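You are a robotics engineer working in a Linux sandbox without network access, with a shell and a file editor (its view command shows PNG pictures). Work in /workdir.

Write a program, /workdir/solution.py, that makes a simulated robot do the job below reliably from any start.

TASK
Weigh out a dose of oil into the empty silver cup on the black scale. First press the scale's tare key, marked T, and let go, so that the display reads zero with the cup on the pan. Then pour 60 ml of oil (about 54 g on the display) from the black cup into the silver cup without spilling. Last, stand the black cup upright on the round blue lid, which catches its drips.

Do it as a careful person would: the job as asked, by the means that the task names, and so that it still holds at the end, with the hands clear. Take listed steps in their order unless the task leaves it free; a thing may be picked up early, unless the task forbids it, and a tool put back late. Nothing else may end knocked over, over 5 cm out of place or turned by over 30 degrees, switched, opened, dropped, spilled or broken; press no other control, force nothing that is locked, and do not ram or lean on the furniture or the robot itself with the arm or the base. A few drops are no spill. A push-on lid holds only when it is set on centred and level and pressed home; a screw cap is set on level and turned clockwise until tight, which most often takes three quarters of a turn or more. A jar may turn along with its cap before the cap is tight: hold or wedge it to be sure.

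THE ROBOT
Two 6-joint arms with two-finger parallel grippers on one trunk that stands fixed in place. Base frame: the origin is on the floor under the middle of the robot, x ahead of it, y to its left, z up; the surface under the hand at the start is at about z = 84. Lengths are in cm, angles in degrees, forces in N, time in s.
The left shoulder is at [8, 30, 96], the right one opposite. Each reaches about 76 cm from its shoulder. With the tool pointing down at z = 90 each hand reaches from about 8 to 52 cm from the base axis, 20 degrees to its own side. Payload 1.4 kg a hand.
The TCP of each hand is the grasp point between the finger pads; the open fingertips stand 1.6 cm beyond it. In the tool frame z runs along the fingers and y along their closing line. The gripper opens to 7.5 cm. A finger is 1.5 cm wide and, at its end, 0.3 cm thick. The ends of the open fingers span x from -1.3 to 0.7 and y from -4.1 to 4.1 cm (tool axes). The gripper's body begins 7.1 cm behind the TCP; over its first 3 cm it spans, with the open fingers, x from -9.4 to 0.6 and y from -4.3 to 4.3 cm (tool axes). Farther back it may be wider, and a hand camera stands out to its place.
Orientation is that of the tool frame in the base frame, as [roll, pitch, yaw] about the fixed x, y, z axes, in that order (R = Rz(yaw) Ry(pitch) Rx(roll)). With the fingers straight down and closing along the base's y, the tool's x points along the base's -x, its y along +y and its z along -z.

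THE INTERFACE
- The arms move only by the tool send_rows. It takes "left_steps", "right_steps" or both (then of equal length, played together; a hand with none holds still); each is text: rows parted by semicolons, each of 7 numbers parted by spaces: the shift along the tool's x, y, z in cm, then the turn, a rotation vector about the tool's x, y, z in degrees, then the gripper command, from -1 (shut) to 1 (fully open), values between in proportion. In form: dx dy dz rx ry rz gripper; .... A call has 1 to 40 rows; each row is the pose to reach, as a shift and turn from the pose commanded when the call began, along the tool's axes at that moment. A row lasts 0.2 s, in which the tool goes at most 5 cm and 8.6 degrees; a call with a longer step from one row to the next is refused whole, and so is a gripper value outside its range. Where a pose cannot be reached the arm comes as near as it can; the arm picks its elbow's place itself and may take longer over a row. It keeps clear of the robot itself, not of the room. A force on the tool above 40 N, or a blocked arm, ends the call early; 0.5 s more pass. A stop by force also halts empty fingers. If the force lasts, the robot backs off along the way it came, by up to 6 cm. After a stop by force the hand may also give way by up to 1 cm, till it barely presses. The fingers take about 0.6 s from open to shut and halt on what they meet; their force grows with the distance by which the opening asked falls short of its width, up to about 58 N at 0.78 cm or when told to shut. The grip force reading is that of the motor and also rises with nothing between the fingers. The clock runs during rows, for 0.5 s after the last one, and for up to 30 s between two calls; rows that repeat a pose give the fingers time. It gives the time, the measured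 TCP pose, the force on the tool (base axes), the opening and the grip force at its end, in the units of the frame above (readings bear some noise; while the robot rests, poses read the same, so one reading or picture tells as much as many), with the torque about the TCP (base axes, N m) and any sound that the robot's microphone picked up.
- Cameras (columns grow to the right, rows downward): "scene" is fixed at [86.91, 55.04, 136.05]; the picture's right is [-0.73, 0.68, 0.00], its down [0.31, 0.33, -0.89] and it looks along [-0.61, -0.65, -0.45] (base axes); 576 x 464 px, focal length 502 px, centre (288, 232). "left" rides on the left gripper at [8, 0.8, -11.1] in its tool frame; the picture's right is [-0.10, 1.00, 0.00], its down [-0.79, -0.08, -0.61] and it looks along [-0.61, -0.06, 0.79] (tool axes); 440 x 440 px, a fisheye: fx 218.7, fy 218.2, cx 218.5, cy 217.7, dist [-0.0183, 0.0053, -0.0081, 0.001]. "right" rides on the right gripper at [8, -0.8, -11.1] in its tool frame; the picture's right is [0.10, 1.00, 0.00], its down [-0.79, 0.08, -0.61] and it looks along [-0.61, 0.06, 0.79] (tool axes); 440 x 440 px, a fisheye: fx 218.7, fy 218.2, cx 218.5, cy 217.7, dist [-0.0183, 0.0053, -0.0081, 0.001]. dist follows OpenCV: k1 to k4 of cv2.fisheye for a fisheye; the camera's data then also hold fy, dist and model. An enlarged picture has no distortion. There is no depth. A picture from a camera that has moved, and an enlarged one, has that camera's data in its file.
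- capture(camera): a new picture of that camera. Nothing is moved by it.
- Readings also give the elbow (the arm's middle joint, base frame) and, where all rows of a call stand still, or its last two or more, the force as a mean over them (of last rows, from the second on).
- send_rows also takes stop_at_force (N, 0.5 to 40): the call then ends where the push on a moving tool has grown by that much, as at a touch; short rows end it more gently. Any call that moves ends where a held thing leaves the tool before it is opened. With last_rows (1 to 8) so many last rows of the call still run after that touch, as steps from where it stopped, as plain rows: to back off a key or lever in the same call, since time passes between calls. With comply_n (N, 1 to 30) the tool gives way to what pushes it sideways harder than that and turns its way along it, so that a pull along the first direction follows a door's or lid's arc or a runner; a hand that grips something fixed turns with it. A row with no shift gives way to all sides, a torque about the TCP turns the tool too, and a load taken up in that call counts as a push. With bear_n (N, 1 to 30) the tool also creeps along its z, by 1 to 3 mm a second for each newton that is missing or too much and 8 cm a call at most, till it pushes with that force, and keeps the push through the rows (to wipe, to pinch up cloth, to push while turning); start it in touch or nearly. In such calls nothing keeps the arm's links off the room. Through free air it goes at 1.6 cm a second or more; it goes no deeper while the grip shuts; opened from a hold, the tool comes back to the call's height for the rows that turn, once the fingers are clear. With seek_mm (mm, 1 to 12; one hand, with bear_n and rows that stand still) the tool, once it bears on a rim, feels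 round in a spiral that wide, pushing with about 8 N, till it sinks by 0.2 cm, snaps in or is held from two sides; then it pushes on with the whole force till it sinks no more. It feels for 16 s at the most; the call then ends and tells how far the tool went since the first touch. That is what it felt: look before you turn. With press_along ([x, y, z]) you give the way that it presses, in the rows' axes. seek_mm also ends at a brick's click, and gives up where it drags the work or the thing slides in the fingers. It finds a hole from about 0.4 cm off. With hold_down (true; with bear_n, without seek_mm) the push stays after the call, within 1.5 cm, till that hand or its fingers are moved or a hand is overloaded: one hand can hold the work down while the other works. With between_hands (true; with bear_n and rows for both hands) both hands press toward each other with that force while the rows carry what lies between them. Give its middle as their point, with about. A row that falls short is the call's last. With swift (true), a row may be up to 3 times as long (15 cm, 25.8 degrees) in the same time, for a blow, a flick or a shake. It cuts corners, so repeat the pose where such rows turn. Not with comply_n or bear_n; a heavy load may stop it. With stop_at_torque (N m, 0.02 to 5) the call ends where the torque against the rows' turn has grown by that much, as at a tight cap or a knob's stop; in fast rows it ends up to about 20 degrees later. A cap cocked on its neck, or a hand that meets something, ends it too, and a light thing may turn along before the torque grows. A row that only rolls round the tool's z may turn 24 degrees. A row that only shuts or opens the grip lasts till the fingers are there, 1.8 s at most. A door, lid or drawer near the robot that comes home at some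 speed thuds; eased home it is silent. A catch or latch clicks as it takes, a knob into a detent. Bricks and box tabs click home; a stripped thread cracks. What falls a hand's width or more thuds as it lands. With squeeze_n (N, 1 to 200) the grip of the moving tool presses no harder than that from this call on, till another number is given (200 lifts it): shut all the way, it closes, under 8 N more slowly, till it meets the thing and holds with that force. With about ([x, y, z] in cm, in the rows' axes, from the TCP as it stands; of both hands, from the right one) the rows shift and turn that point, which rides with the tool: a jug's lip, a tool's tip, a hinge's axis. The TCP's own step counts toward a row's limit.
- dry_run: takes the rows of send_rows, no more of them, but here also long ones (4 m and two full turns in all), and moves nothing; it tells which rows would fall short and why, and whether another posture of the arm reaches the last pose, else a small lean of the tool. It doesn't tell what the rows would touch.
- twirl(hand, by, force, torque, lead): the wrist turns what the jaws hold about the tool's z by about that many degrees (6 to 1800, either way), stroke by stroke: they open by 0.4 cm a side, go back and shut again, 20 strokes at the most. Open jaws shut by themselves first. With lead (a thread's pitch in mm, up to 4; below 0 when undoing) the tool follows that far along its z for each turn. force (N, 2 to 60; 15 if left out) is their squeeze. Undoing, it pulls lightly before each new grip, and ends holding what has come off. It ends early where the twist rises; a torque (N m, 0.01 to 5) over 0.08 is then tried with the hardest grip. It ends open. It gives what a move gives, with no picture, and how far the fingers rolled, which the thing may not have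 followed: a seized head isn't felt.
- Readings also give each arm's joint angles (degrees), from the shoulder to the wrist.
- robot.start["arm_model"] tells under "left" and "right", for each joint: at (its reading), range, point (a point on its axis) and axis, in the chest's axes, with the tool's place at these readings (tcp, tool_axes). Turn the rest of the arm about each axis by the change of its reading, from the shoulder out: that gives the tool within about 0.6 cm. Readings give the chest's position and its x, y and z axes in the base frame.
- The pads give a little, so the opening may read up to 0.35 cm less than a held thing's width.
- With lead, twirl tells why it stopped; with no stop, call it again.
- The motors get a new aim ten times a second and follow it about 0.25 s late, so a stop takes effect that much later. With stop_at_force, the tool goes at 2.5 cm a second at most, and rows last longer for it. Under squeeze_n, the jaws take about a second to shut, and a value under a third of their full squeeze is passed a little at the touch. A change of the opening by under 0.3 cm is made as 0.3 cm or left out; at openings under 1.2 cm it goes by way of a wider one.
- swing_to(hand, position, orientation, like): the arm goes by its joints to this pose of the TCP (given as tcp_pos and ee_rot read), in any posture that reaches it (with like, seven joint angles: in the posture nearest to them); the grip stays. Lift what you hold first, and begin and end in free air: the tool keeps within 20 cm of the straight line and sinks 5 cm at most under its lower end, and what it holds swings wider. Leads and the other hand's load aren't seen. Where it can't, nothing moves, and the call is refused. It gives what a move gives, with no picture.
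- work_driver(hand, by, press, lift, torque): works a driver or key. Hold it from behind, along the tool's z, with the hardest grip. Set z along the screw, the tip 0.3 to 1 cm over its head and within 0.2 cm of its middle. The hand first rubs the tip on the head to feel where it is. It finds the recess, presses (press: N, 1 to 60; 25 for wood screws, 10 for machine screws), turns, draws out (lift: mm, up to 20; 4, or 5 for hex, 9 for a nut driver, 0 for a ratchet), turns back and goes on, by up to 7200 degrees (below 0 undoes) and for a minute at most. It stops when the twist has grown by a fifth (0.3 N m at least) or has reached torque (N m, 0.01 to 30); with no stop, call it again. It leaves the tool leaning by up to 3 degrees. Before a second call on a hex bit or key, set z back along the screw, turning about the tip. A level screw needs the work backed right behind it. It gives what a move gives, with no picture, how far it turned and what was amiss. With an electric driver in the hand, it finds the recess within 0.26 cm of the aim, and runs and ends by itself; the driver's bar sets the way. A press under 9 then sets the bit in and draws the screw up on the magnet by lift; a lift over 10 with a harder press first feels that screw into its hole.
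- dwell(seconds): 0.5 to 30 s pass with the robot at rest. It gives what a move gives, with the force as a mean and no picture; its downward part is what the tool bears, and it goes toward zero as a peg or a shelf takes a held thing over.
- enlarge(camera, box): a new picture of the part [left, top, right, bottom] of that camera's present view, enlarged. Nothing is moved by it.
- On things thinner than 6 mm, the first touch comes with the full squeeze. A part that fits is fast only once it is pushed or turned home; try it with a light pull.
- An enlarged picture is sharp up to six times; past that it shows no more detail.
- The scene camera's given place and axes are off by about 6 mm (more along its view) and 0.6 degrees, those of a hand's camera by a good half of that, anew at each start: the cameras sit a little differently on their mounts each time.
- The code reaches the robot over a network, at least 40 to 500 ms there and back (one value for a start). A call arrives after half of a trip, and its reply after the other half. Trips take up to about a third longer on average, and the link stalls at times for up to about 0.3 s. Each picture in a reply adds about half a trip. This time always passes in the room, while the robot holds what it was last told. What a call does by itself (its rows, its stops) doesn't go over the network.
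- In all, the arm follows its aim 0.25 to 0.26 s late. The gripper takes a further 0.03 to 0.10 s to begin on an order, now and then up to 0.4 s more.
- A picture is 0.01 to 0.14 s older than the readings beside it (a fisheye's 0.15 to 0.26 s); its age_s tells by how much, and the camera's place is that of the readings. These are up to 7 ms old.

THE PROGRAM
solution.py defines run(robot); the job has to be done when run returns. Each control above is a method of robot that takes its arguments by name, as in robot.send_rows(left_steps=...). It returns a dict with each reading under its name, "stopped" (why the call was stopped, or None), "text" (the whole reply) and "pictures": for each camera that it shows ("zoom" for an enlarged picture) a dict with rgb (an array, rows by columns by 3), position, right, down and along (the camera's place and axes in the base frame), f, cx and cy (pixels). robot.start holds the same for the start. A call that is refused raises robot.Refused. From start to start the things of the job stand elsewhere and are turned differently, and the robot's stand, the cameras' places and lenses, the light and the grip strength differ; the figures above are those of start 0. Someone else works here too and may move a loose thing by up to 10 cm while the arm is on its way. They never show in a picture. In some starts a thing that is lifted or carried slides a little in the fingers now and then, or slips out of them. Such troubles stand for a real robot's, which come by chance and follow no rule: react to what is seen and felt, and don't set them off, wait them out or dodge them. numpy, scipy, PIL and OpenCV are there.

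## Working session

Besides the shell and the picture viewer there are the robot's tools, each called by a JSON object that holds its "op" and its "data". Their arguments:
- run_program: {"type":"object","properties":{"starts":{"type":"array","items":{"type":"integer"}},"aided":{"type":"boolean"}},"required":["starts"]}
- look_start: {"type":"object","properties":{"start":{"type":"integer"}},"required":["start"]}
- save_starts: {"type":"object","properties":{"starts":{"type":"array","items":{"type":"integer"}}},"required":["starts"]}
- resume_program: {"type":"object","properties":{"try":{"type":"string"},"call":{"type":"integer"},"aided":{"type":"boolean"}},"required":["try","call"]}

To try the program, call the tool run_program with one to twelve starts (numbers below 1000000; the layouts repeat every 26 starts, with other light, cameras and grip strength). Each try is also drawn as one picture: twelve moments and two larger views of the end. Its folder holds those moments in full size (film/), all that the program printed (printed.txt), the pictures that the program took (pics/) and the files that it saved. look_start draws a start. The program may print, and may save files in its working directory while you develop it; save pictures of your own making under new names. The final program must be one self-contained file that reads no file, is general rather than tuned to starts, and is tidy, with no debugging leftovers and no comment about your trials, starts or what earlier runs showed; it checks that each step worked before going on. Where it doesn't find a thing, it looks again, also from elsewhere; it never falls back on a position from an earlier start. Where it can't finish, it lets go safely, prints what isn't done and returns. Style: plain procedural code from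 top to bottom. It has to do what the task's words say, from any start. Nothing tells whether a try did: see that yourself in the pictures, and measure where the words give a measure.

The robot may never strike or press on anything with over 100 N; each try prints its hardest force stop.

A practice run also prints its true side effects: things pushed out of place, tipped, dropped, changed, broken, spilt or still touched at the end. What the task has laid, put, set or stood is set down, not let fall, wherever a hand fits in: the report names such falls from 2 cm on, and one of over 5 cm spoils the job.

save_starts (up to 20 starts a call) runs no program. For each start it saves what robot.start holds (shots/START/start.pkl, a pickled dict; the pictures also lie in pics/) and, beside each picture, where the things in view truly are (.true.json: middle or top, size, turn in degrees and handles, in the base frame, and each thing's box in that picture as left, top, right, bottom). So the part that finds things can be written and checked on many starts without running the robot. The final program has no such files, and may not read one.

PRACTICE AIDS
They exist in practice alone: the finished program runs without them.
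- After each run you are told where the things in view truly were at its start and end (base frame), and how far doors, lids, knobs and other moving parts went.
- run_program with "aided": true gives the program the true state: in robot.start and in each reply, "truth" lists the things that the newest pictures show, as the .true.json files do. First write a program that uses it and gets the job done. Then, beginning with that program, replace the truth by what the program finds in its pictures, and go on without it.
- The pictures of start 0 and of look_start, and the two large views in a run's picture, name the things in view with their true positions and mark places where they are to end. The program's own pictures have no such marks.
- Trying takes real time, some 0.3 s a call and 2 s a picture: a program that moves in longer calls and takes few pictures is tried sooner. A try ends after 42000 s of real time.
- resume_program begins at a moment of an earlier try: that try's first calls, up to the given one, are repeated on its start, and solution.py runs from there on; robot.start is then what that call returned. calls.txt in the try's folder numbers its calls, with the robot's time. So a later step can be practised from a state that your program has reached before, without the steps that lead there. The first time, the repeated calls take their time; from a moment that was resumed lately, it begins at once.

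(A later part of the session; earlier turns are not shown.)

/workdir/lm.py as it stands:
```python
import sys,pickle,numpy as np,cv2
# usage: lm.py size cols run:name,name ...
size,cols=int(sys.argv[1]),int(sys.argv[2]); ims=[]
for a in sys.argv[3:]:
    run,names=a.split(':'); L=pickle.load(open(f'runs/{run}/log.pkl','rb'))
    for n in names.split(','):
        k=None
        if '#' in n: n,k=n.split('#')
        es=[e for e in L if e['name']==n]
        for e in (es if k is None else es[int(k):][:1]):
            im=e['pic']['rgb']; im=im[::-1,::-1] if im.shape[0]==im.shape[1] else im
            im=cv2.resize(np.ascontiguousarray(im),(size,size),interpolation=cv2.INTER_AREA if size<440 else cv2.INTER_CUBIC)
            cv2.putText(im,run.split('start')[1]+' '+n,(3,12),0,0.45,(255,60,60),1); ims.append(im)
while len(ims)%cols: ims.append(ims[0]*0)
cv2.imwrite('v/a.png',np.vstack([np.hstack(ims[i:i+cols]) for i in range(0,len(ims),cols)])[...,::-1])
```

View /workdir/v/a.png

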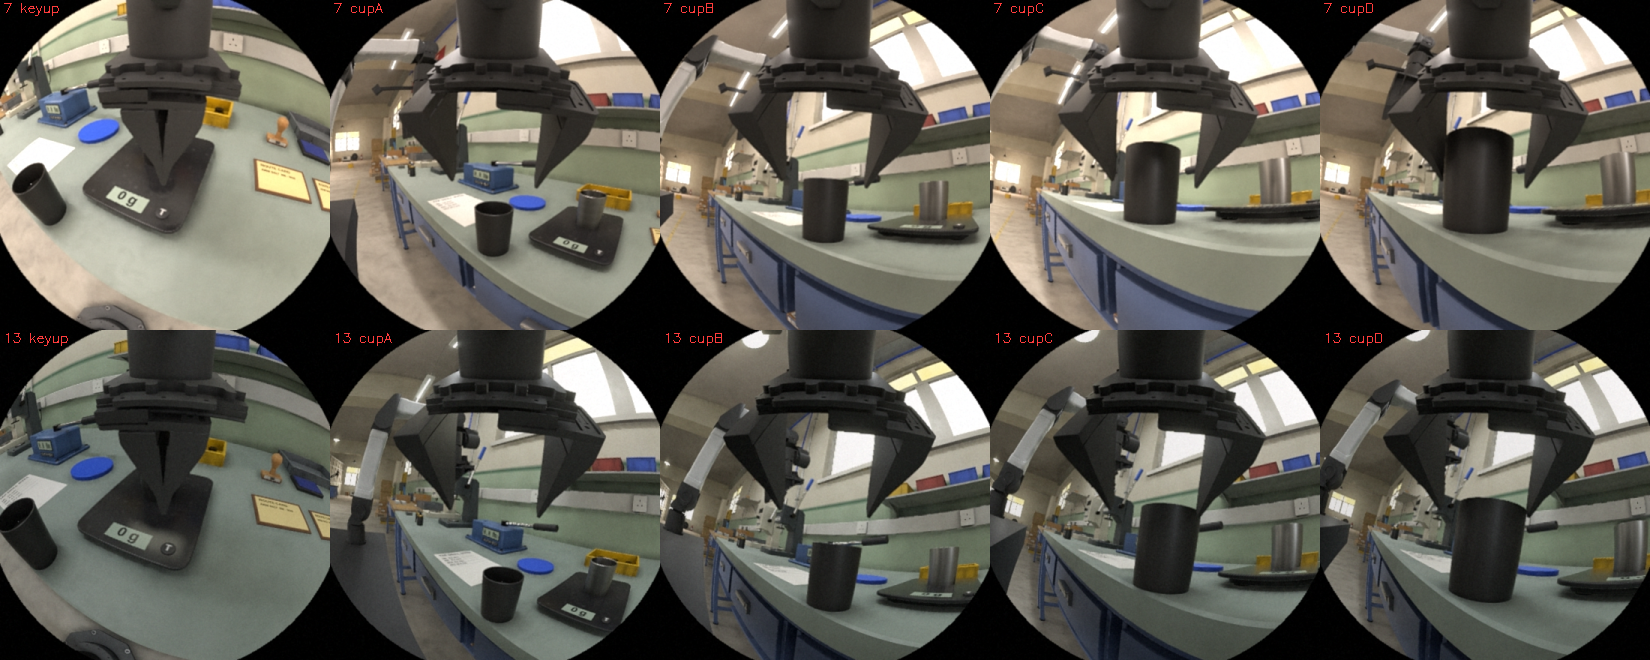

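```bash
cd /workdir; python3 lm.py 330 5 007_start20:pre0,pre25,watch25,zoom,lidB 007_start29:lifted,pre25,zoom,lidA,lidB
```

```text
(no output)
```

View /workdir/v/a.png

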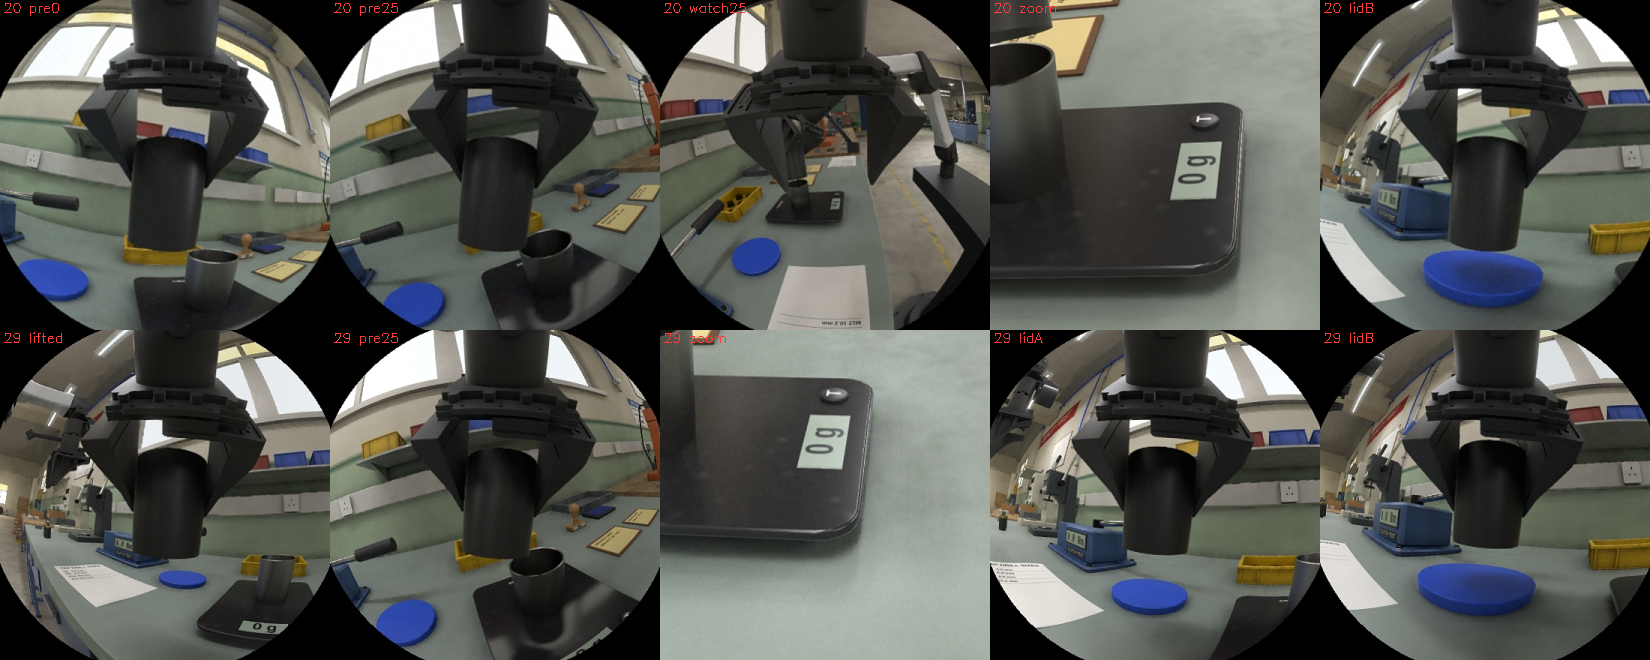

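```bash
cd /workdir; cat > vis0.py <<'EOF'
import cv2
import numpy as np
from scipy.spatial.transform import Rotation
UP = np.array([0.0, 0.0, 1.0])
def turn(v): return Rotation.from_rotvec(v, degrees=True).as_matrix()
def turn_of(R): return Rotation.from_matrix(R).as_rotvec(degrees=True)
def unit(v): return v / np.linalg.norm(v, axis=-1, keepdims=True)

def project(pic, points):
    c = (points - pic["position"]) @ np.array([pic["right"], pic["down"], pic["along"]]).T
    if "dist" in pic:
        side = np.hypot(c[..., 0], c[..., 1]) + 1e-9
        angle = np.minimum(np.arctan2(side, c[..., 2]), 1.5)
        gain = angle * np.polyval([*pic["dist"][::-1], 1], angle**2) / side
    else:
        gain = 1 / np.maximum(c[..., 2], 0.1)
    return np.stack([pic["cx"] + pic["f"] * gain * c[..., 0],
                     pic["cy"] + pic.get("fy", pic["f"]) * gain * c[..., 1]], -1) - 0.5 * ("dist" not in pic)

def sample(image, pixels):
    grid = pixels.reshape(len(pixels), -1, 2).astype(np.float32)
    values = cv2.remap(image, grid, None, cv2.INTER_LINEAR, borderMode=cv2.BORDER_REPLICATE)
    return values.reshape(pixels.shape[:-1] + image.shape[2:])

def ring(radius, z):
    a = np.linspace(0, 2 * np.pi, 72, endpoint=False)
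    return np.c_[radius * np.cos(a), radius * np.sin(a), np.full(72, z)]

def outline(pic, solid, p, R, count=120):
    eye = R.T @ (pic["position"] - p)
    across = np.linalg.svd(eye[None])[2][1:]
    sight = solid - eye
    flat = sight @ across.T / (sight @ -unit(eye))[:, None]
    hull = cv2.convexHull(flat.astype(np.float32), returnPoints=False).ravel()
    hull = np.append(hull, hull[0])
    length = np.r_[0, np.cumsum(np.linalg.norm(np.diff(flat[hull], axis=0), axis=1))]
    at = np.linspace(0, length[-1], count, endpoint=False)
    return np.stack([np.interp(at, length, solid[hull, k]) for k in range(3)], 1)

def fit(pic, image, solid, p, R, spread, lean, reach, weak=12.0):
    """image: brighter outside the thing than within."""
    p0, R0 = p, R
    prior = np.r_[np.ones(3) / spread, np.ones(3) / lean]
    pixel = np.linalg.norm(pic["position"] - p) / pic["f"]
    for span in np.geomspace(max(reach / pixel, 3), 2, 6):
        points = outline(pic, solid, p, R) @ R.T
        uv = project(pic, p + points)
        normal = unit(np.roll(uv, 1, 0) - np.roll(uv, -1, 0)) @ [[0, 1], [-1, 0]]
        normal *= np.sign(np.sum(normal * (uv - uv.mean(0))))
        steps = np.arange(-np.ceil(span) - 1, np.ceil(span) + 1.1, 0.25)
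        profile = sample(image, uv[:, None] + normal[:, None] * steps[:, None])
        rise = profile[:, 8:] - profile[:, :-8]
        steps = steps[4:-4]
        merit = rise / np.sqrt(np.maximum(profile[:, :-8], 0) + 20) * np.exp(-0.5 * (steps / span) ** 2 * 0.7)
        best = merit.argmax(1)
        for _ in range(4):
            near = np.clip(best[:, None] + np.arange(-1, 2), 0, len(steps) - 1)
            best = np.take_along_axis(near, np.take_along_axis(rise, near, 1).argmax(1)[:, None], 1)[:, 0]
        gap = steps[best]
        strength = np.clip(rise[np.arange(len(best)), best] / weak - 0.5, 0, 1) * (np.abs(gap) < span)
        strength *= (uv.min(1) > 3) & (uv.max(1) < len(image) - 4)
        nudges = [np.broadcast_to(e, points.shape) for e in np.eye(3)]
        nudges += [np.cross(np.radians(e), points) for e in np.eye(3)]
        J = np.stack([np.sum((project(pic, p + points + 0.01 * n) - uv) * normal, 1) / 0.01 for n in nudges], 1)
        drift = np.r_[p - p0, turn_of(R @ R0.T)]
        step = np.zeros(6)
        for width in np.geomspace(span, max(span / 4, 0.7), 6):
            weight = strength / (1 + ((gap - J @ step) / width) ** 2) ** 2 / 2
            step = np.linalg.solve(J.T * weight @ J + np.diag(prior**2), J.T * weight @ gap - prior**2 * drift)
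        p, R = p + step[:3], turn(step[3:]) @ R
    miss = gap - J @ step
    fit.dbg = (uv + normal * gap[:, None], strength, miss)
    return p, R, np.mean(strength * (np.abs(miss) < 1.25))

def brightness(pic):
    return cv2.GaussianBlur(pic["rgb"].max(2).astype(np.float32), (0, 0), 0.6)
def lack_of_blue(pic):
    rgb = cv2.GaussianBlur(pic["rgb"].astype(np.float32), (0, 0), 0.8)
    return 150 - 150 * np.clip((rgb[..., 2] - rgb[..., :2].max(2)) / (rgb[..., 2] + 15) / 0.6, 0, 1)
def box(a,b): return np.array([[-a,-b,0],[-a,b,0],[a,b,0],[a,-b,0]])/2
EOF
cat > cal.py <<'EOF'
from vis0 import *
import pickle,json
from scipy.optimize import least_squares
def T(e,n): return [t for t in e['truth'] if t['name']==n][0]
# scale outline gives the pose; rectify the top
ims=[]
for s,name in [(7,'key7'),(20,'key7'),(29,'keyup'),(13,'keyup')]:
    e=[e for e in pickle.load(open(f'runs/007_start{s}/log.pkl','rb')) if e['name']==name][0]; pic=e['pic']
    c=np.array(T(e,'counting scale')['centre'])+[0,0,0.9]
    a=np.radians(np.arange(0,360,5)); rr=2.0
    sol=np.c_[np.sign(np.cos(a+.01))*(11-rr)+rr*np.cos(a),np.sign(np.sin(a+.01))*(8.5-rr)+rr*np.sin(a),0*a]
    sol=np.r_[sol,sol-[0,0,0.6]]
    p,R,q=fit(pic,brightness(pic),sol,c,np.eye(3),2,3,2.5); print(s,p-c,turn_of(R),q)
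    X,Y=np.meshgrid(np.arange(-3,-12,-1/30),np.arange(9,-9,-1/30),indexing='ij')
    im=sample(pic['rgb'],project(pic,np.stack([X,Y,0*X],-1)@R.T+p)).copy()
    for k in range(0,540,30): im[:6,k]=255
    for k in range(0,270,30): im[k,:6]=255
    ims.append(im)
cv2.imwrite('v/a.png',np.vstack([np.hstack(ims[:2]),np.hstack(ims[2:])])[...,::-1])
# cup taper
for rt,rb in [(3.1,3.1),(3.1,3.0),(3.1,2.9),(3.1,2.8),(3.15,2.9),(3.2,2.9),(3.2,3.0),(3.15,3.0)]:
    out=[]
    for s in (7,20,29):
        for e in pickle.load(open(f'runs/007_start{s}/log.pkl','rb')):
            if e['name'] in('cupA','cupB','cupC'):
                c=np.array(T(e,'drip cup')['centre']); pic=e['pic']
                p,R,q=fit(pic,brightness(pic),np.r_[ring(rt,4),ring(rb,-4)],c,np.eye(3),2,3,2.5)
                _,st,m=fit.dbg; out.append((q,np.sqrt(np.sum(st*np.minimum(m*m,1))/st.sum())))
    print(rt,rb,np.round(np.mean(out,0),3),np.round([o[0] for o in out],2))
EOF
python3 cal.py
```

```text
7 [0.0757755  0.8863783  0.18432069] [-2.05616701 -2.77059058  2.22477967] 0.68837696
20 [-0.53817264 -0.45264646 -0.07485248] [ 0.03846808  0.24703649 -0.64311107] 0.7205006
29 [0.27616117 0.23418102 0.72793424] [ 0.61943236 -2.94069842  1.40988688] 0.70133346
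13 [-1.2959878  -1.19983097 -0.99792487] [-1.58222606  4.65125307 -3.04198688] 0.7301954
3.1 3.1 [0.816 0.516] [0.87 0.8  0.75 0.95 0.77 0.81 0.83 0.76 0.81]
3.1 3.0 [0.877 0.514] [0.95 0.87 0.8  1.   0.83 0.82 0.89 0.88 0.86]
3.1 2.9 [0.964 0.409] [1.   0.97 0.93 1.   0.93 0.92 1.   0.98 0.95]
3.1 2.8 [0.963 0.4  ] [1.   0.98 0.91 1.   0.95 0.9  1.   0.98 0.95]
3.15 2.9 [0.959 0.368] [1.   0.98 0.91 1.   0.93 0.9  1.   0.97 0.95]
3.2 2.9 [0.955 0.382] [1.   0.98 0.88 1.   0.94 0.9  1.   0.96 0.94]
3.2 3.0 [0.878 0.49 ] [0.97 0.84 0.76 1.   0.84 0.81 0.99 0.89 0.81]
3.15 3.0 [0.883 0.483] [0.97 0.84 0.77 1.   0.84 0.81 1.   0.88 0.83]
```

View /workdir/v/a.png

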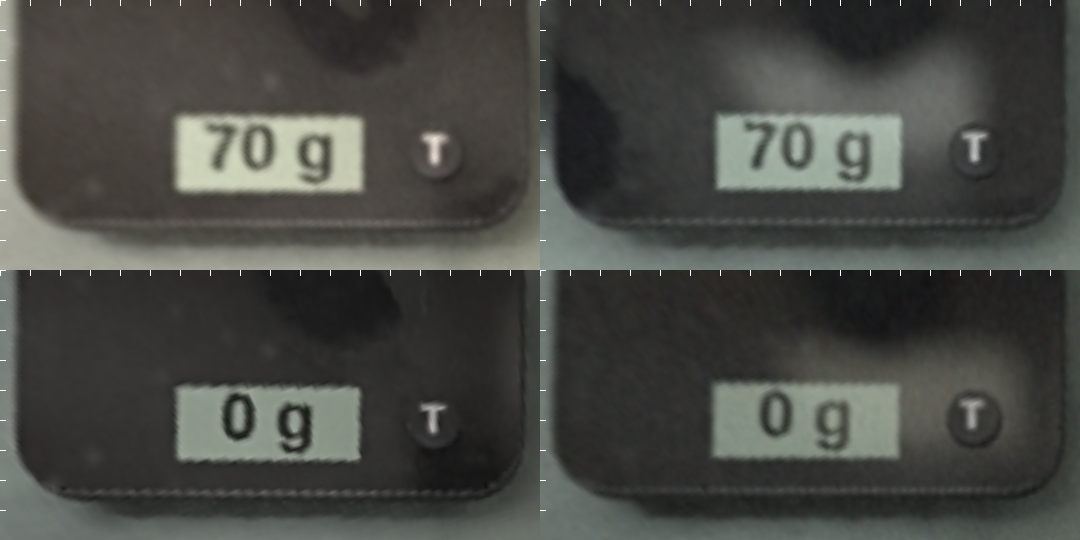

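```bash
cd /workdir; mkdir -p src; cat > src/a_head.py <<'EOF'
"""Tare the scale, pour 54 g of oil into the silver cup, stand the black cup on the blue lid.

The right hand does the work and steers by its own camera; the left camera reads the
display during the pour. Lengths are in cm, angles in degrees. A place is a pair of a
position and a rotation matrix in the base frame, as the arm that looked at it reads it.
"""
import cv2
import numpy as np
from scipy.spatial.transform import Rotation

UP = np.array([0.0, 0.0, 1.0])
UPRIGHT = np.eye(3)
BENCH = 84.0
DOSE = 54                                  # grams

# The things: radius at the top, radius at the foot, height.
BLACK_CUP = (3.15, 2.87, 8.0)
SILVER_MOUTH = (2.95, 2.95, 0.0)
LID = (5.8, 5.8, 1.2)
SILVER_HEIGHT = 7.0

# The scale, from the middle of its display: x away from the reader, y to the reader's left.
DISPLAY = (2.55, 6.2)
PAN_HEIGHT = 1.8
PAN_MIDDLE = np.array([8.6, 0.0, 0.0])
PAN_HALF = np.array([11.0, 8.5])
KEY = np.array([0.0, -5.5, 0.3])

# The right arm and its hold on the black cup.
ARM_AXIS = np.array([6.0, -30.0])
FINGERTIP = np.array([-0.3, 0.0, 1.6])     # in the tool frame
GRIP_PITCH = 24                            # flat for reach, yet the camera clears the bench
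GRIP_POINT = np.array([-0.2, 0.0, 2.0])    # the TCP from the cup's middle
GRIP_REACH = 72.3                          # from the arm's axis, at that pitch
POUR_YAW = -35                             # the hand's heading from the arm's line
POUR_SIDE = -45                            # the oil leaves here, clear of the finger

EOF
cat > src/c_geom.py <<'EOF'

# ---------------------------------------------------------------- geometry

def turn(vector):
    return Rotation.from_rotvec(vector, degrees=True).as_matrix()


def turn_of(matrix):
    return Rotation.from_matrix(matrix).as_rotvec(degrees=True)


def unit(v):
    return v / np.linalg.norm(v, axis=-1, keepdims=True)


def level(heading):
    return np.array([np.cos(np.radians(heading)), np.sin(np.radians(heading)), 0.0])


def heading_of(v):
    return np.degrees(np.arctan2(v[..., 1], v[..., 0]))


def arm_heading(p):
    return heading_of(p[:2] - ARM_AXIS)


def arm_distance(p):
    return np.linalg.norm(p[:2] - ARM_AXIS)


def angle_between(a, b):
    return np.degrees(np.arccos(np.clip(unit(a) @ unit(b), -1, 1)))


def axes_about(z, ahead):
    """Axes with this z, and x as near to `ahead` as can be."""
    y = unit(np.cross(z, ahead))
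    return np.c_[np.cross(y, z), y, z]


def tool_axes(heading, pitch):
    """Fingers along the heading, `pitch` below level, and closing level."""
    z = level(heading) * np.cos(np.radians(pitch)) - UP * np.sin(np.radians(pitch))
    y = level(heading + 90)
    return np.c_[np.cross(y, z), y, z]


def gap_to_scale(display, points):
    """Level distance of points from the scale's outline, below zero over the scale."""
    p, R = display
    beyond = np.abs((points - p) @ R - PAN_MIDDLE)[..., :2] - PAN_HALF
    return np.linalg.norm(np.maximum(beyond, 0), axis=-1) + np.minimum(beyond.max(-1), 0)

EOF
cat > src/d_vision.py <<'EOF'

# ---------------------------------------------------------------- pictures

def project(pic, points):
    c = (points - pic["position"]) @ np.array([pic["right"], pic["down"], pic["along"]]).T
    if "dist" in pic:
        side = np.hypot(c[..., 0], c[..., 1]) + 1e-9
        angle = np.minimum(np.arctan2(side, c[..., 2]), 1.5)
        gain = angle * np.polyval([*pic["dist"][::-1], 1], angle**2) / side
    else:
        gain = 1 / np.maximum(c[..., 2], 0.1)
    return np.stack([pic["cx"] + pic["f"] * gain * c[..., 0],
                     pic["cy"] + pic.get("fy", pic["f"]) * gain * c[..., 1]], -1)


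def in_view(pic, pixels):
    """Inside the frame and, for a fisheye, inside its lit circle."""
    inside = (pixels.min(-1) > 3) & (pixels.max(-1) < min(pic["rgb"].shape[:2]) - 4)
    if "dist" in pic:
        inside &= np.linalg.norm(pixels - [pic["cx"], pic["cy"]], axis=-1) < 1.04 * pic["f"]
    return inside


def sample(image, pixels):
    return cv2.remap(image, pixels.astype(np.float32), None, cv2.INTER_LINEAR,
                     borderMode=cv2.BORDER_REPLICATE)


def brightness(pic):
    return cv2.GaussianBlur(pic["rgb"].max(2).astype(np.float32), (0, 0), 0.6)


def lack_of_blue(pic):
    rgb = cv2.GaussianBlur(pic["rgb"].astype(np.float32), (0, 0), 0.8)
    blue = (rgb[..., 2] - rgb[..., :2].max(2)) / (rgb[..., 2] + 15)
    return 150 - 130 * np.clip((blue - 0.1) / 0.5, 0, 1)


def top_view(pic, image, place, xs, ys):
    """The plane of a place as seen from straight above, rows along xs, columns along ys."""
    x, y = np.meshgrid(xs, ys, indexing="ij")
    return sample(image, project(pic, place[0] + np.stack([x, y, 0 * x], -1) @ place[1].T))


def round_solid(shape):
    top, foot, height = shape
    circle = np.array([level(a) for a in range(0, 360, 5)])
    return np.r_[top * circle + UP * height / 2, foot * circle - UP * height / 2]


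def outline(pic, solid, place, count):
    """Evenly spaced points on a convex solid's outline, as offsets from its middle."""
    p, R = place
    points = solid @ R.T
    sight = points + p - pic["position"]
    along = unit(p - pic["position"])
    flat = sight @ np.linalg.svd(along[None])[2][1:].T / (sight @ along)[:, None]
    hull = cv2.convexHull(flat.astype(np.float32), returnPoints=False).ravel()
    hull = np.append(hull, hull[0])
    length = np.r_[0, np.cumsum(np.linalg.norm(np.diff(flat[hull], axis=0), axis=1))]
    at = np.linspace(0, length[-1], count, endpoint=False)
    return np.stack([np.interp(at, length, points[hull, k]) for k in range(3)], 1)


def outward_normals(pixels):
    tangent = np.roll(pixels, 1, -2) - np.roll(pixels, -1, -2) + 1e-9
    normals = unit(tangent) @ [[0, 1], [-1, 0]]
    spokes = pixels - pixels.mean(-2, keepdims=True)
    return normals * np.sign(np.sum(normals * spokes, (-1, -2), keepdims=True))


def fit_outline(pic, image, solid, place, reach, spread=1.5, lean=3.0):
    """Draw a solid's outline onto edges that are brighter outside, up to `reach` away.

    `spread` and `lean` tell how well the place is known already. Returns the better place
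    and the share of the outline that then lies on such an edge.
    """
    p, R = place
    prior = np.repeat([spread, lean], 3) ** -2.0
    pixel = np.linalg.norm(pic["position"] - p) / pic["f"]
    for span in np.geomspace(max(reach / pixel, 3), 2, 6):
        points = outline(pic, solid, (p, R), 120)
        pixels = project(pic, p + points)
        normals = outward_normals(pixels)
        steps = np.arange(-np.ceil(span) - 1, np.ceil(span) + 1.1, 0.25)
        profile = sample(image, pixels[:, None] + normals[:, None] * steps[:, None])
        rise, steps, rows = profile[:, 8:] - profile[:, :-8], steps[4:-4], np.arange(120)
        best = np.argmax(rise / np.sqrt(profile[:, :-8] + 20) * np.exp(-(steps / span)**2 / 3), 1)
        best = np.where(np.abs(steps - steps[best, None]) <= 1, rise, -np.inf).argmax(1)
        gaps = steps[best]
        strength = np.clip(rise[rows, best] / 10 - 0.5, 0, 1)
        strength *= (np.abs(gaps) < span) & in_view(pic, pixels)
        nudges = [*np.eye(3), *(np.cross(np.radians(e), points) for e in np.eye(3))]
        slopes = np.stack([np.sum((project(pic, p + points + 0.01 * n) - pixels) * normals, 1)
                           for n in nudges], 1) / 0.01
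        drift = np.r_[p - place[0], turn_of(R @ place[1].T)]
        step = np.zeros(6)
        for width in np.geomspace(span, max(span / 4, 0.8), 6):
            weighted = slopes.T * strength / (1 + ((gaps - slopes @ step) / width)**2)**2 / 2
            step = np.linalg.solve(weighted @ slopes + np.diag(prior),
                                   weighted @ gaps - prior * drift)
        p, R = p + step[:3], turn(step[3:]) @ R
    return (p, R), np.mean(strength * (np.abs(gaps - slopes @ step) < 1.25))


def find_round(pic, image, shape, guess, radius, depth, margin, allowed=None):
    """Search for a round dark thing within `radius` of the guess, and `depth` over and under.

    `margin` is how far from the outline its inside and outside are compared.
    Returns its place and the share of its outline that was seen.
    """
    solid = round_solid(shape)
    points = outline(pic, solid, (guess, UPRIGHT), 36)
    across = np.arange(-radius, radius + 0.01, max(margin, radius / 36))
    heights = np.linspace(-depth, depth, 2 * round(depth / 0.6) + 1)
    spots = np.stack(np.meshgrid(across, across, heights), -1).reshape(-1, 3)
    spots = guess + spots[np.linalg.norm(spots[:, :2], axis=1) <= radius]
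    spots = spots[in_view(pic, project(pic, spots))]
    if allowed:
        spots = spots[allowed(spots)]
    if not len(spots):
        return None, 0.0
    sight = spots - pic["position"]
    swing = heading_of(sight) - heading_of(guess - pic["position"])
    pixels = project(pic, spots[:, None] + points @ turn(np.outer(-swing, UP)))
    normals = outward_normals(pixels) * (margin * pic["f"] / np.linalg.norm(sight, axis=1))[:, None, None]
    inner = sample(image, pixels - 1.5 * normals)
    outer = np.max([sample(image, pixels + k * normals) for k in (0.0, 0.5, 1.0)], 0)
    contrast = np.clip((outer - inner) / (outer + inner + 20), -0.1, 0.3)
    score = np.mean(contrast * in_view(pic, pixels), 1)
    fits = []
    for _ in range(3):
        spot = spots[score.argmax()]
        fits.append(fit_outline(pic, image, solid, (spot, UPRIGHT), 2.5 * margin))
        score[np.linalg.norm(spots - spot, axis=1) < 4 * margin] = -1
    return max(fits, key=lambda fit: fit[1])


def find_black_cup(pic, display, guess, radius):
    place, seen = find_round(pic, brightness(pic), BLACK_CUP, guess, radius, 1.8, 0.5,
                             lambda spots: gap_to_scale(display, spots) > -1.5)
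    return place if seen > 0.6 else None


def find_silver_mouth(pic, guess, radius, depth=1.8):
    place, seen = find_round(pic, brightness(pic), SILVER_MOUTH, guess, radius, depth, 0.22)
    return place if seen > 0.5 else None


def find_lid(pic, guess, radius):
    place, seen = find_round(pic, lack_of_blue(pic), LID, guess, radius, 1.8, 0.7)
    return place if seen > 0.55 else None


def fit_display(pic, place, reach):
    corners = np.array([[-1, -1, 0], [-1, 1, 0], [1, 1, 0], [1, -1, 0]]) * [*DISPLAY, 0] / 2
    place, seen = fit_outline(pic, 255 - brightness(pic), corners, place, reach)
    return place if seen > 0.7 else None


def find_display(pic, guess, radius):
    """The pale rectangle of the right size with dark all round it and the T key beside it."""
    across = np.arange(-radius, radius, 0.125)
    image = brightness(pic)
    top = top_view(pic, image, (guess, UPRIGHT), across, across)
    found = []
    for threshold in range(60, 235, 12):
        bright = cv2.morphologyEx(np.uint8(top > threshold), cv2.MORPH_OPEN, np.ones((2, 2)))
        for contour in cv2.findContours(bright, cv2.RETR_LIST, cv2.CHAIN_APPROX_SIMPLE)[0]:
            (column, row), sides, angle = cv2.minAreaRect(contour)
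            size = np.sort(sides) * 0.125 / DISPLAY
            filled = cv2.contourArea(cv2.convexHull(contour)) / max(sides[0] * sides[1], 1)
            if size.min() < 0.7 or size.max() > 1.4 or filled < 0.8:
                continue
            heading = (-angle if sides[0] > sides[1] else 90 - angle) + 90
            R = turn(UP * (heading % 180 - 90))
            p = guess + [0.125 * row - radius, 0.125 * column - radius, 0]
            p = pic["position"] + (p - pic["position"]) / size.mean()
            around = top_view(pic, image, (p, R), np.linspace(-2, 2, 9), np.linspace(-4, 4, 17))
            rim = np.median(np.r_[around[0], around[-1], around[:, 0], around[:, -1]])
            found.append((rim / np.percentile(around[2:-2, 3:-3], 75), (p, R)))
    for darkness, place in sorted(found, key=lambda entry: entry[0])[:8]:
        place = fit_display(pic, place, 0.7) if darkness < 0.75 else None
        if place and shows_key(pic, image, place):
            return place
    return None


def shows_key(pic, image, display):
    """Whether the white T stands out at the key's place."""
    across = np.linspace(-0.8, 0.8, 17)
    patch = top_view(pic, image, (display[0] + display[1] @ KEY, display[1]), across, across)
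    return patch[3:-3, 3:-3].max() > 1.25 * np.percentile(patch, 25) + 12

EOF
cat > tv.py <<'EOF'
import pickle,time,sys
exec(''.join(open(f'src/{n}.py').read() for n in ['a_head','c_geom','d_vision']))
def T(e,n):
    t=[t for t in e['truth'] if t['name']==n]; return np.array(t[0]['centre']) if t else None
_fr=find_round
def find_round(*a,**k):
    t=time.time(); r=_fr(*a,**k); find_round.info='seen %.2f %.1fs'%(r[1],time.time()-t); return r
def show(pl,true): return 'None' if pl is None else '%s %s'%(np.round(pl[0]-true,1),np.round(turn_of(pl[1]),0))
if __name__=='__main__':
  for s in (7,13,20,29):
    L=pickle.load(open(f'runs/007_start{s}/log.pkl','rb'))
    e=L[0]; disp=T(e,'counting scale')+[-8.6,0,0.9]; sil=T(e,'oil cup')+[0,0,3.5]; lid=T(e,'grease tub lid'); cup=T(e,'drip cup'); D=(disp,UPRIGHT)
    for e in L:
        n=e['name']; pic=e['pic']; o=[]
        if n=='survey': o.append('disp '+show(find_display(pic,np.array([48,-10,85.8]),30),disp))
        if n in('key7','keyup','zoom','watch'): o.append('disp '+show(find_display(pic,disp,10),disp))
        if n=='survey': o.append('cup '+show(find_black_cup(pic,D,np.array([45,0,88.]),26),cup)+find_round.info)
        if n in('cupA','cupB','cupC'): o.append('cup '+show(find_black_cup(pic,D,cup,12 if n=='cupA' else 4),cup)+find_round.info)
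        if n=='survey': o.append('sil '+show(find_silver_mouth(pic,sil+[-1.8,0,0],8),sil)+find_round.info)
        if n in('pre0','pre25'): o.append('sil '+show(find_silver_mouth(pic,sil,4),sil)+find_round.info)
        if n=='survey': o.append('lid '+show(find_lid(pic,np.array([55,5,84.6]),28),lid)+find_round.info)
        if n in('lidA','lidB'): o.append('lid '+show(find_lid(pic,lid,5),lid)+find_round.info)
        if o: print(s,n,' | '.join(o))
EOF
python3 tv.py
```

```text
7 survey disp [1.6 0.6 0.3] [-1. -2.  2.] | cup [ 1.   0.5 -0.4] [-1. -2.  0.]seen 1.00 0.4s | sil [1. 1. 1.] [-1.  2. -0.]seen 1.00 0.4s | lid [ 1.6  1.9 -0.1] [-3. -2.  0.]seen 0.90 0.4s
7 key7 disp [ 0.7  0.7 -0.4] [-1. -1.  2.]
7 keyup disp [ 0.5  0.8 -0.3] [-1. -1.  3.]
7 cupA cup [1.  1.2 1.2] [-0. -3. -0.]seen 1.00 0.2s
7 cupB cup [0.4 0.8 1.4] [-0. -3.  0.]seen 0.98 0.0s
7 cupC cup [0.2 0.9 1.2] [ 0. -3. -0.]seen 0.92 0.0s
7 pre0 sil [-0.   0.4  1.5] [-1. -0. -0.]seen 1.00 0.1s
7 watch disp [ 2.2 -0.5  1.2] [-2. -0.  2.]
7 pre25 sil [0.4 0.4 1.1] [-2. -1.  0.]seen 0.87 0.1s
7 zoom disp [ 2.4 -2.5  0.2] [-1. -3.  2.]
7 lidA lid [1.2 1.  1.5] [-1. -3. -0.]seen 1.00 0.0s
7 lidB lid [0.6 1.2 1.4] [-1. -3.  0.]seen 1.00 0.0s
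13 survey disp [-2.3 -2.2 -1.6] [ 0.  1. -2.] | cup [-1.9 -1.7 -0.2] [-1.  5.  0.]seen 0.93 0.3s | sil [-1.5 -2.5 -2.2] [-1.  4.  0.]seen 1.00 0.4s | lid [-1.6 -2.8 -2.9] [-4.  6.  0.]seen 1.00 0.4s
13 key7 disp [-0.5 -0.5 -0.9] [ 1.  4. -2.]
13 keyup disp [-0.3 -0.3 -1. ] [ 1.  3. -2.]
13 cupA cup [-0.7 -2.6 -2.5] [-0.  3. -0.]seen 1.00 0.2s
13 cupB cup [ 0.3 -1.7 -2.8] [1. 3. 0.]seen 0.96 0.0s
13 cupC cup [ 0.5 -1.4 -2.4] [-1.  5. -0.]seen 0.95 0.0s
13 pre0 sil [-0.3 -1.  -1.3] [ 0.  4. -0.]seen 1.00 0.1s
13 watch disp [-1.1  0.8  2. ] [-0.  1.  0.]
13 pre25 sil [-0.9 -0.7 -1.4] [ 1.  6. -0.]seen 1.00 0.1s
13 zoom disp [-0.6 -2.8  0.2] [-3.  2. -0.]
13 lidA lid [-0.5 -1.1 -3.3] [-1.  6.  0.]seen 1.00 0.0s
13 lidB lid [-0.3 -0.8 -2.4] [-1.  6. -0.]seen 0.83 0.0s
20 survey disp [ 0.2 -0.1 -1. ] [ 0. -0. -1.] | cup [ 0.2  0.1 -0.8] [ 1.  1. -0.]seen 1.00 0.3s | sil [ 0.1 -0.2 -0.7] [ 1.  2. -0.]seen 1.00 0.4s | lid [ 1.   0.7 -1.4] [-1.  1. -0.]seen 0.73 0.3s
20 key7 disp [ 0.2 -0.2 -0.4] [ 1.  1. -0.]
20 keyup disp [ 0.2 -0.  -0.3] [ 1.  1. -0.]
20 cupA cup [ 0.  -0.1 -0.1] [1. 1. 0.]seen 1.00 0.1s
20 cupB cup [ 0.1 -0.3 -0. ] [ 1. -0.  0.]seen 0.94 0.0s
20 cupC cup [ 0.1 -0.4  0. ] [ 1. -0.  0.]seen 0.93 0.0s
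20 pre0 sil [-0.4 -0.1 -0.1] [2. 2. 0.]seen 1.00 0.1s
20 watch disp [-1.7 -3.3 -3.2] [-2.  0. -1.]
20 pre25 sil [-0.4 -0.3  0.2] [1. 1. 0.]seen 0.88 0.1s
20 zoom disp [-1.7 -2.  -2.2] [-1.  3. -2.]
20 lidA lid [ 0.5 -0.1 -0. ] [0. 1. 0.]seen 1.00 0.0s
20 lidB lid [ 0.4 -0.3  0.1] [1. 1. 0.]seen 0.93 0.0s
29 survey disp [ 2.5  1.3 -0.4] [ 0. -2.  0.] | cup [1.4 1.2 0.4] [ 0. -1.  0.]seen 0.99 0.3s | sil [1.4 1.3 1.3] [ 1. -1. -0.]seen 1.00 0.4s | lid [1.6 2.  1.8] [-0. -1. -0.]seen 1.00 0.3s
29 key7 disp [ 1.   0.2 -0. ] [ 0. -1.  1.]
29 keyup disp [ 1.   0.3 -0.1] [ 1. -1.  1.]
29 cupA cup [0.6 1.1 1.7] [ 1. -2.  0.]seen 1.00 0.2s
29 cupB cup [-0.2  0.3  2. ] [ 1. -3. -0.]seen 0.97 0.0s
29 cupC cup [-0.4  0.3  1.8] [ 2. -3.  0.]seen 0.96 0.0s
29 pre0 sil [-0.4  0.4  1.4] [ 2. -1. -0.]seen 1.00 0.1s
29 watch disp [0.2 0.6 3. ] [0. 0. 0.]
29 pre25 sil [-0.   0.2  1.6] [ 1. -1.  0.]seen 0.85 0.1s
29 zoom disp [ 0.8 -3.2  1.2] [-3. -2. -0.]
29 lidA lid [1.  0.8 2.2] [ 1. -3.  0.]seen 1.00 0.0s
29 lidB lid [0.5 0.6 1.9] [ 1. -3. -0.]seen 0.99 0.0s
```

```bash
cd /workdir; cat > ocr0.py <<'EOF'
from tv import *
def ink_of(pic,place,k=0.05):
    g=pic['rgb'].astype(np.float32).mean(2)
    face=top_view(pic,g,place,np.arange(1.15,-1.151,-k),np.arange(2.95,-2.951,-k))
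    lo,hi=np.percentile(face,[2,75]); return np.clip((hi-face)/(hi-lo),0,1)
if __name__=='__main__':
    ims=[];S=[]
    for run in ['005_start0','006_start0']:
        for n,r in pickle.load(open(f'runs/{run}/log.pkl','rb')):
            if n[0]=='Z':
                pic=r['pictures']['zoom']; pl=find_display(pic,np.array([39.4,-12,85.8]),10)
                if pl is None: print(run,n,'none'); continue
                k=ink_of(pic,pl); S.append(k); c=np.where(k.max(0)>0.5)[0]; r_=np.where(k.max(1)>0.5)[0]
                print(n,c[[0,-1]],r_[[0,-1]],end='; ')
                ims.append(np.pad(255*(1-k),2))
    while len(ims)%7: ims.append(ims[0]*0)
    cv2.imwrite('v/a.png',cv2.resize(np.vstack([np.hstack(ims[i:i+7]) for i in range(0,len(ims),7)]),None,fx=1.6,fy=1.6))
EOF
python3 ocr0.py
```

```text
Z20 [ 28 118] [ 0 43]; Z30 [28 87] [ 3 43]; Z34 [28 87] [ 3 43]; Z38 [28 87] [ 3 43]; Z42 [29 88] [ 3 43]; Z45 [29 88] [ 3 43]; Z48 [29 88] [ 3 43]; Z51 [ 18 101] [ 3 43]; Z54 [ 18 100] [ 3 43]; Z57 [ 16 101] [ 2 43]; Zend [ 16 101] [ 3 43]; Z40 [29 88] [ 3 43]; Z45 [29 88] [ 3 43]; Z48 [29 88] [ 3 43]; Z51 [27 88] [ 3 43]; Z54 [ 17 101] [ 3 43]; Z57 [ 16 100] [ 3 43]; Z60 [ 16 100] [ 3 43]; Z63 [ 16 100] [ 3 43]; Z [ 15 100] [ 3 43]; Zend [ 15 100] [ 3 43]; [ WARN:0@1.013] global loadsave.cpp:1063 imwrite_ Unsupported depth image for selected encoder is fallbacked to CV_8U.
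```

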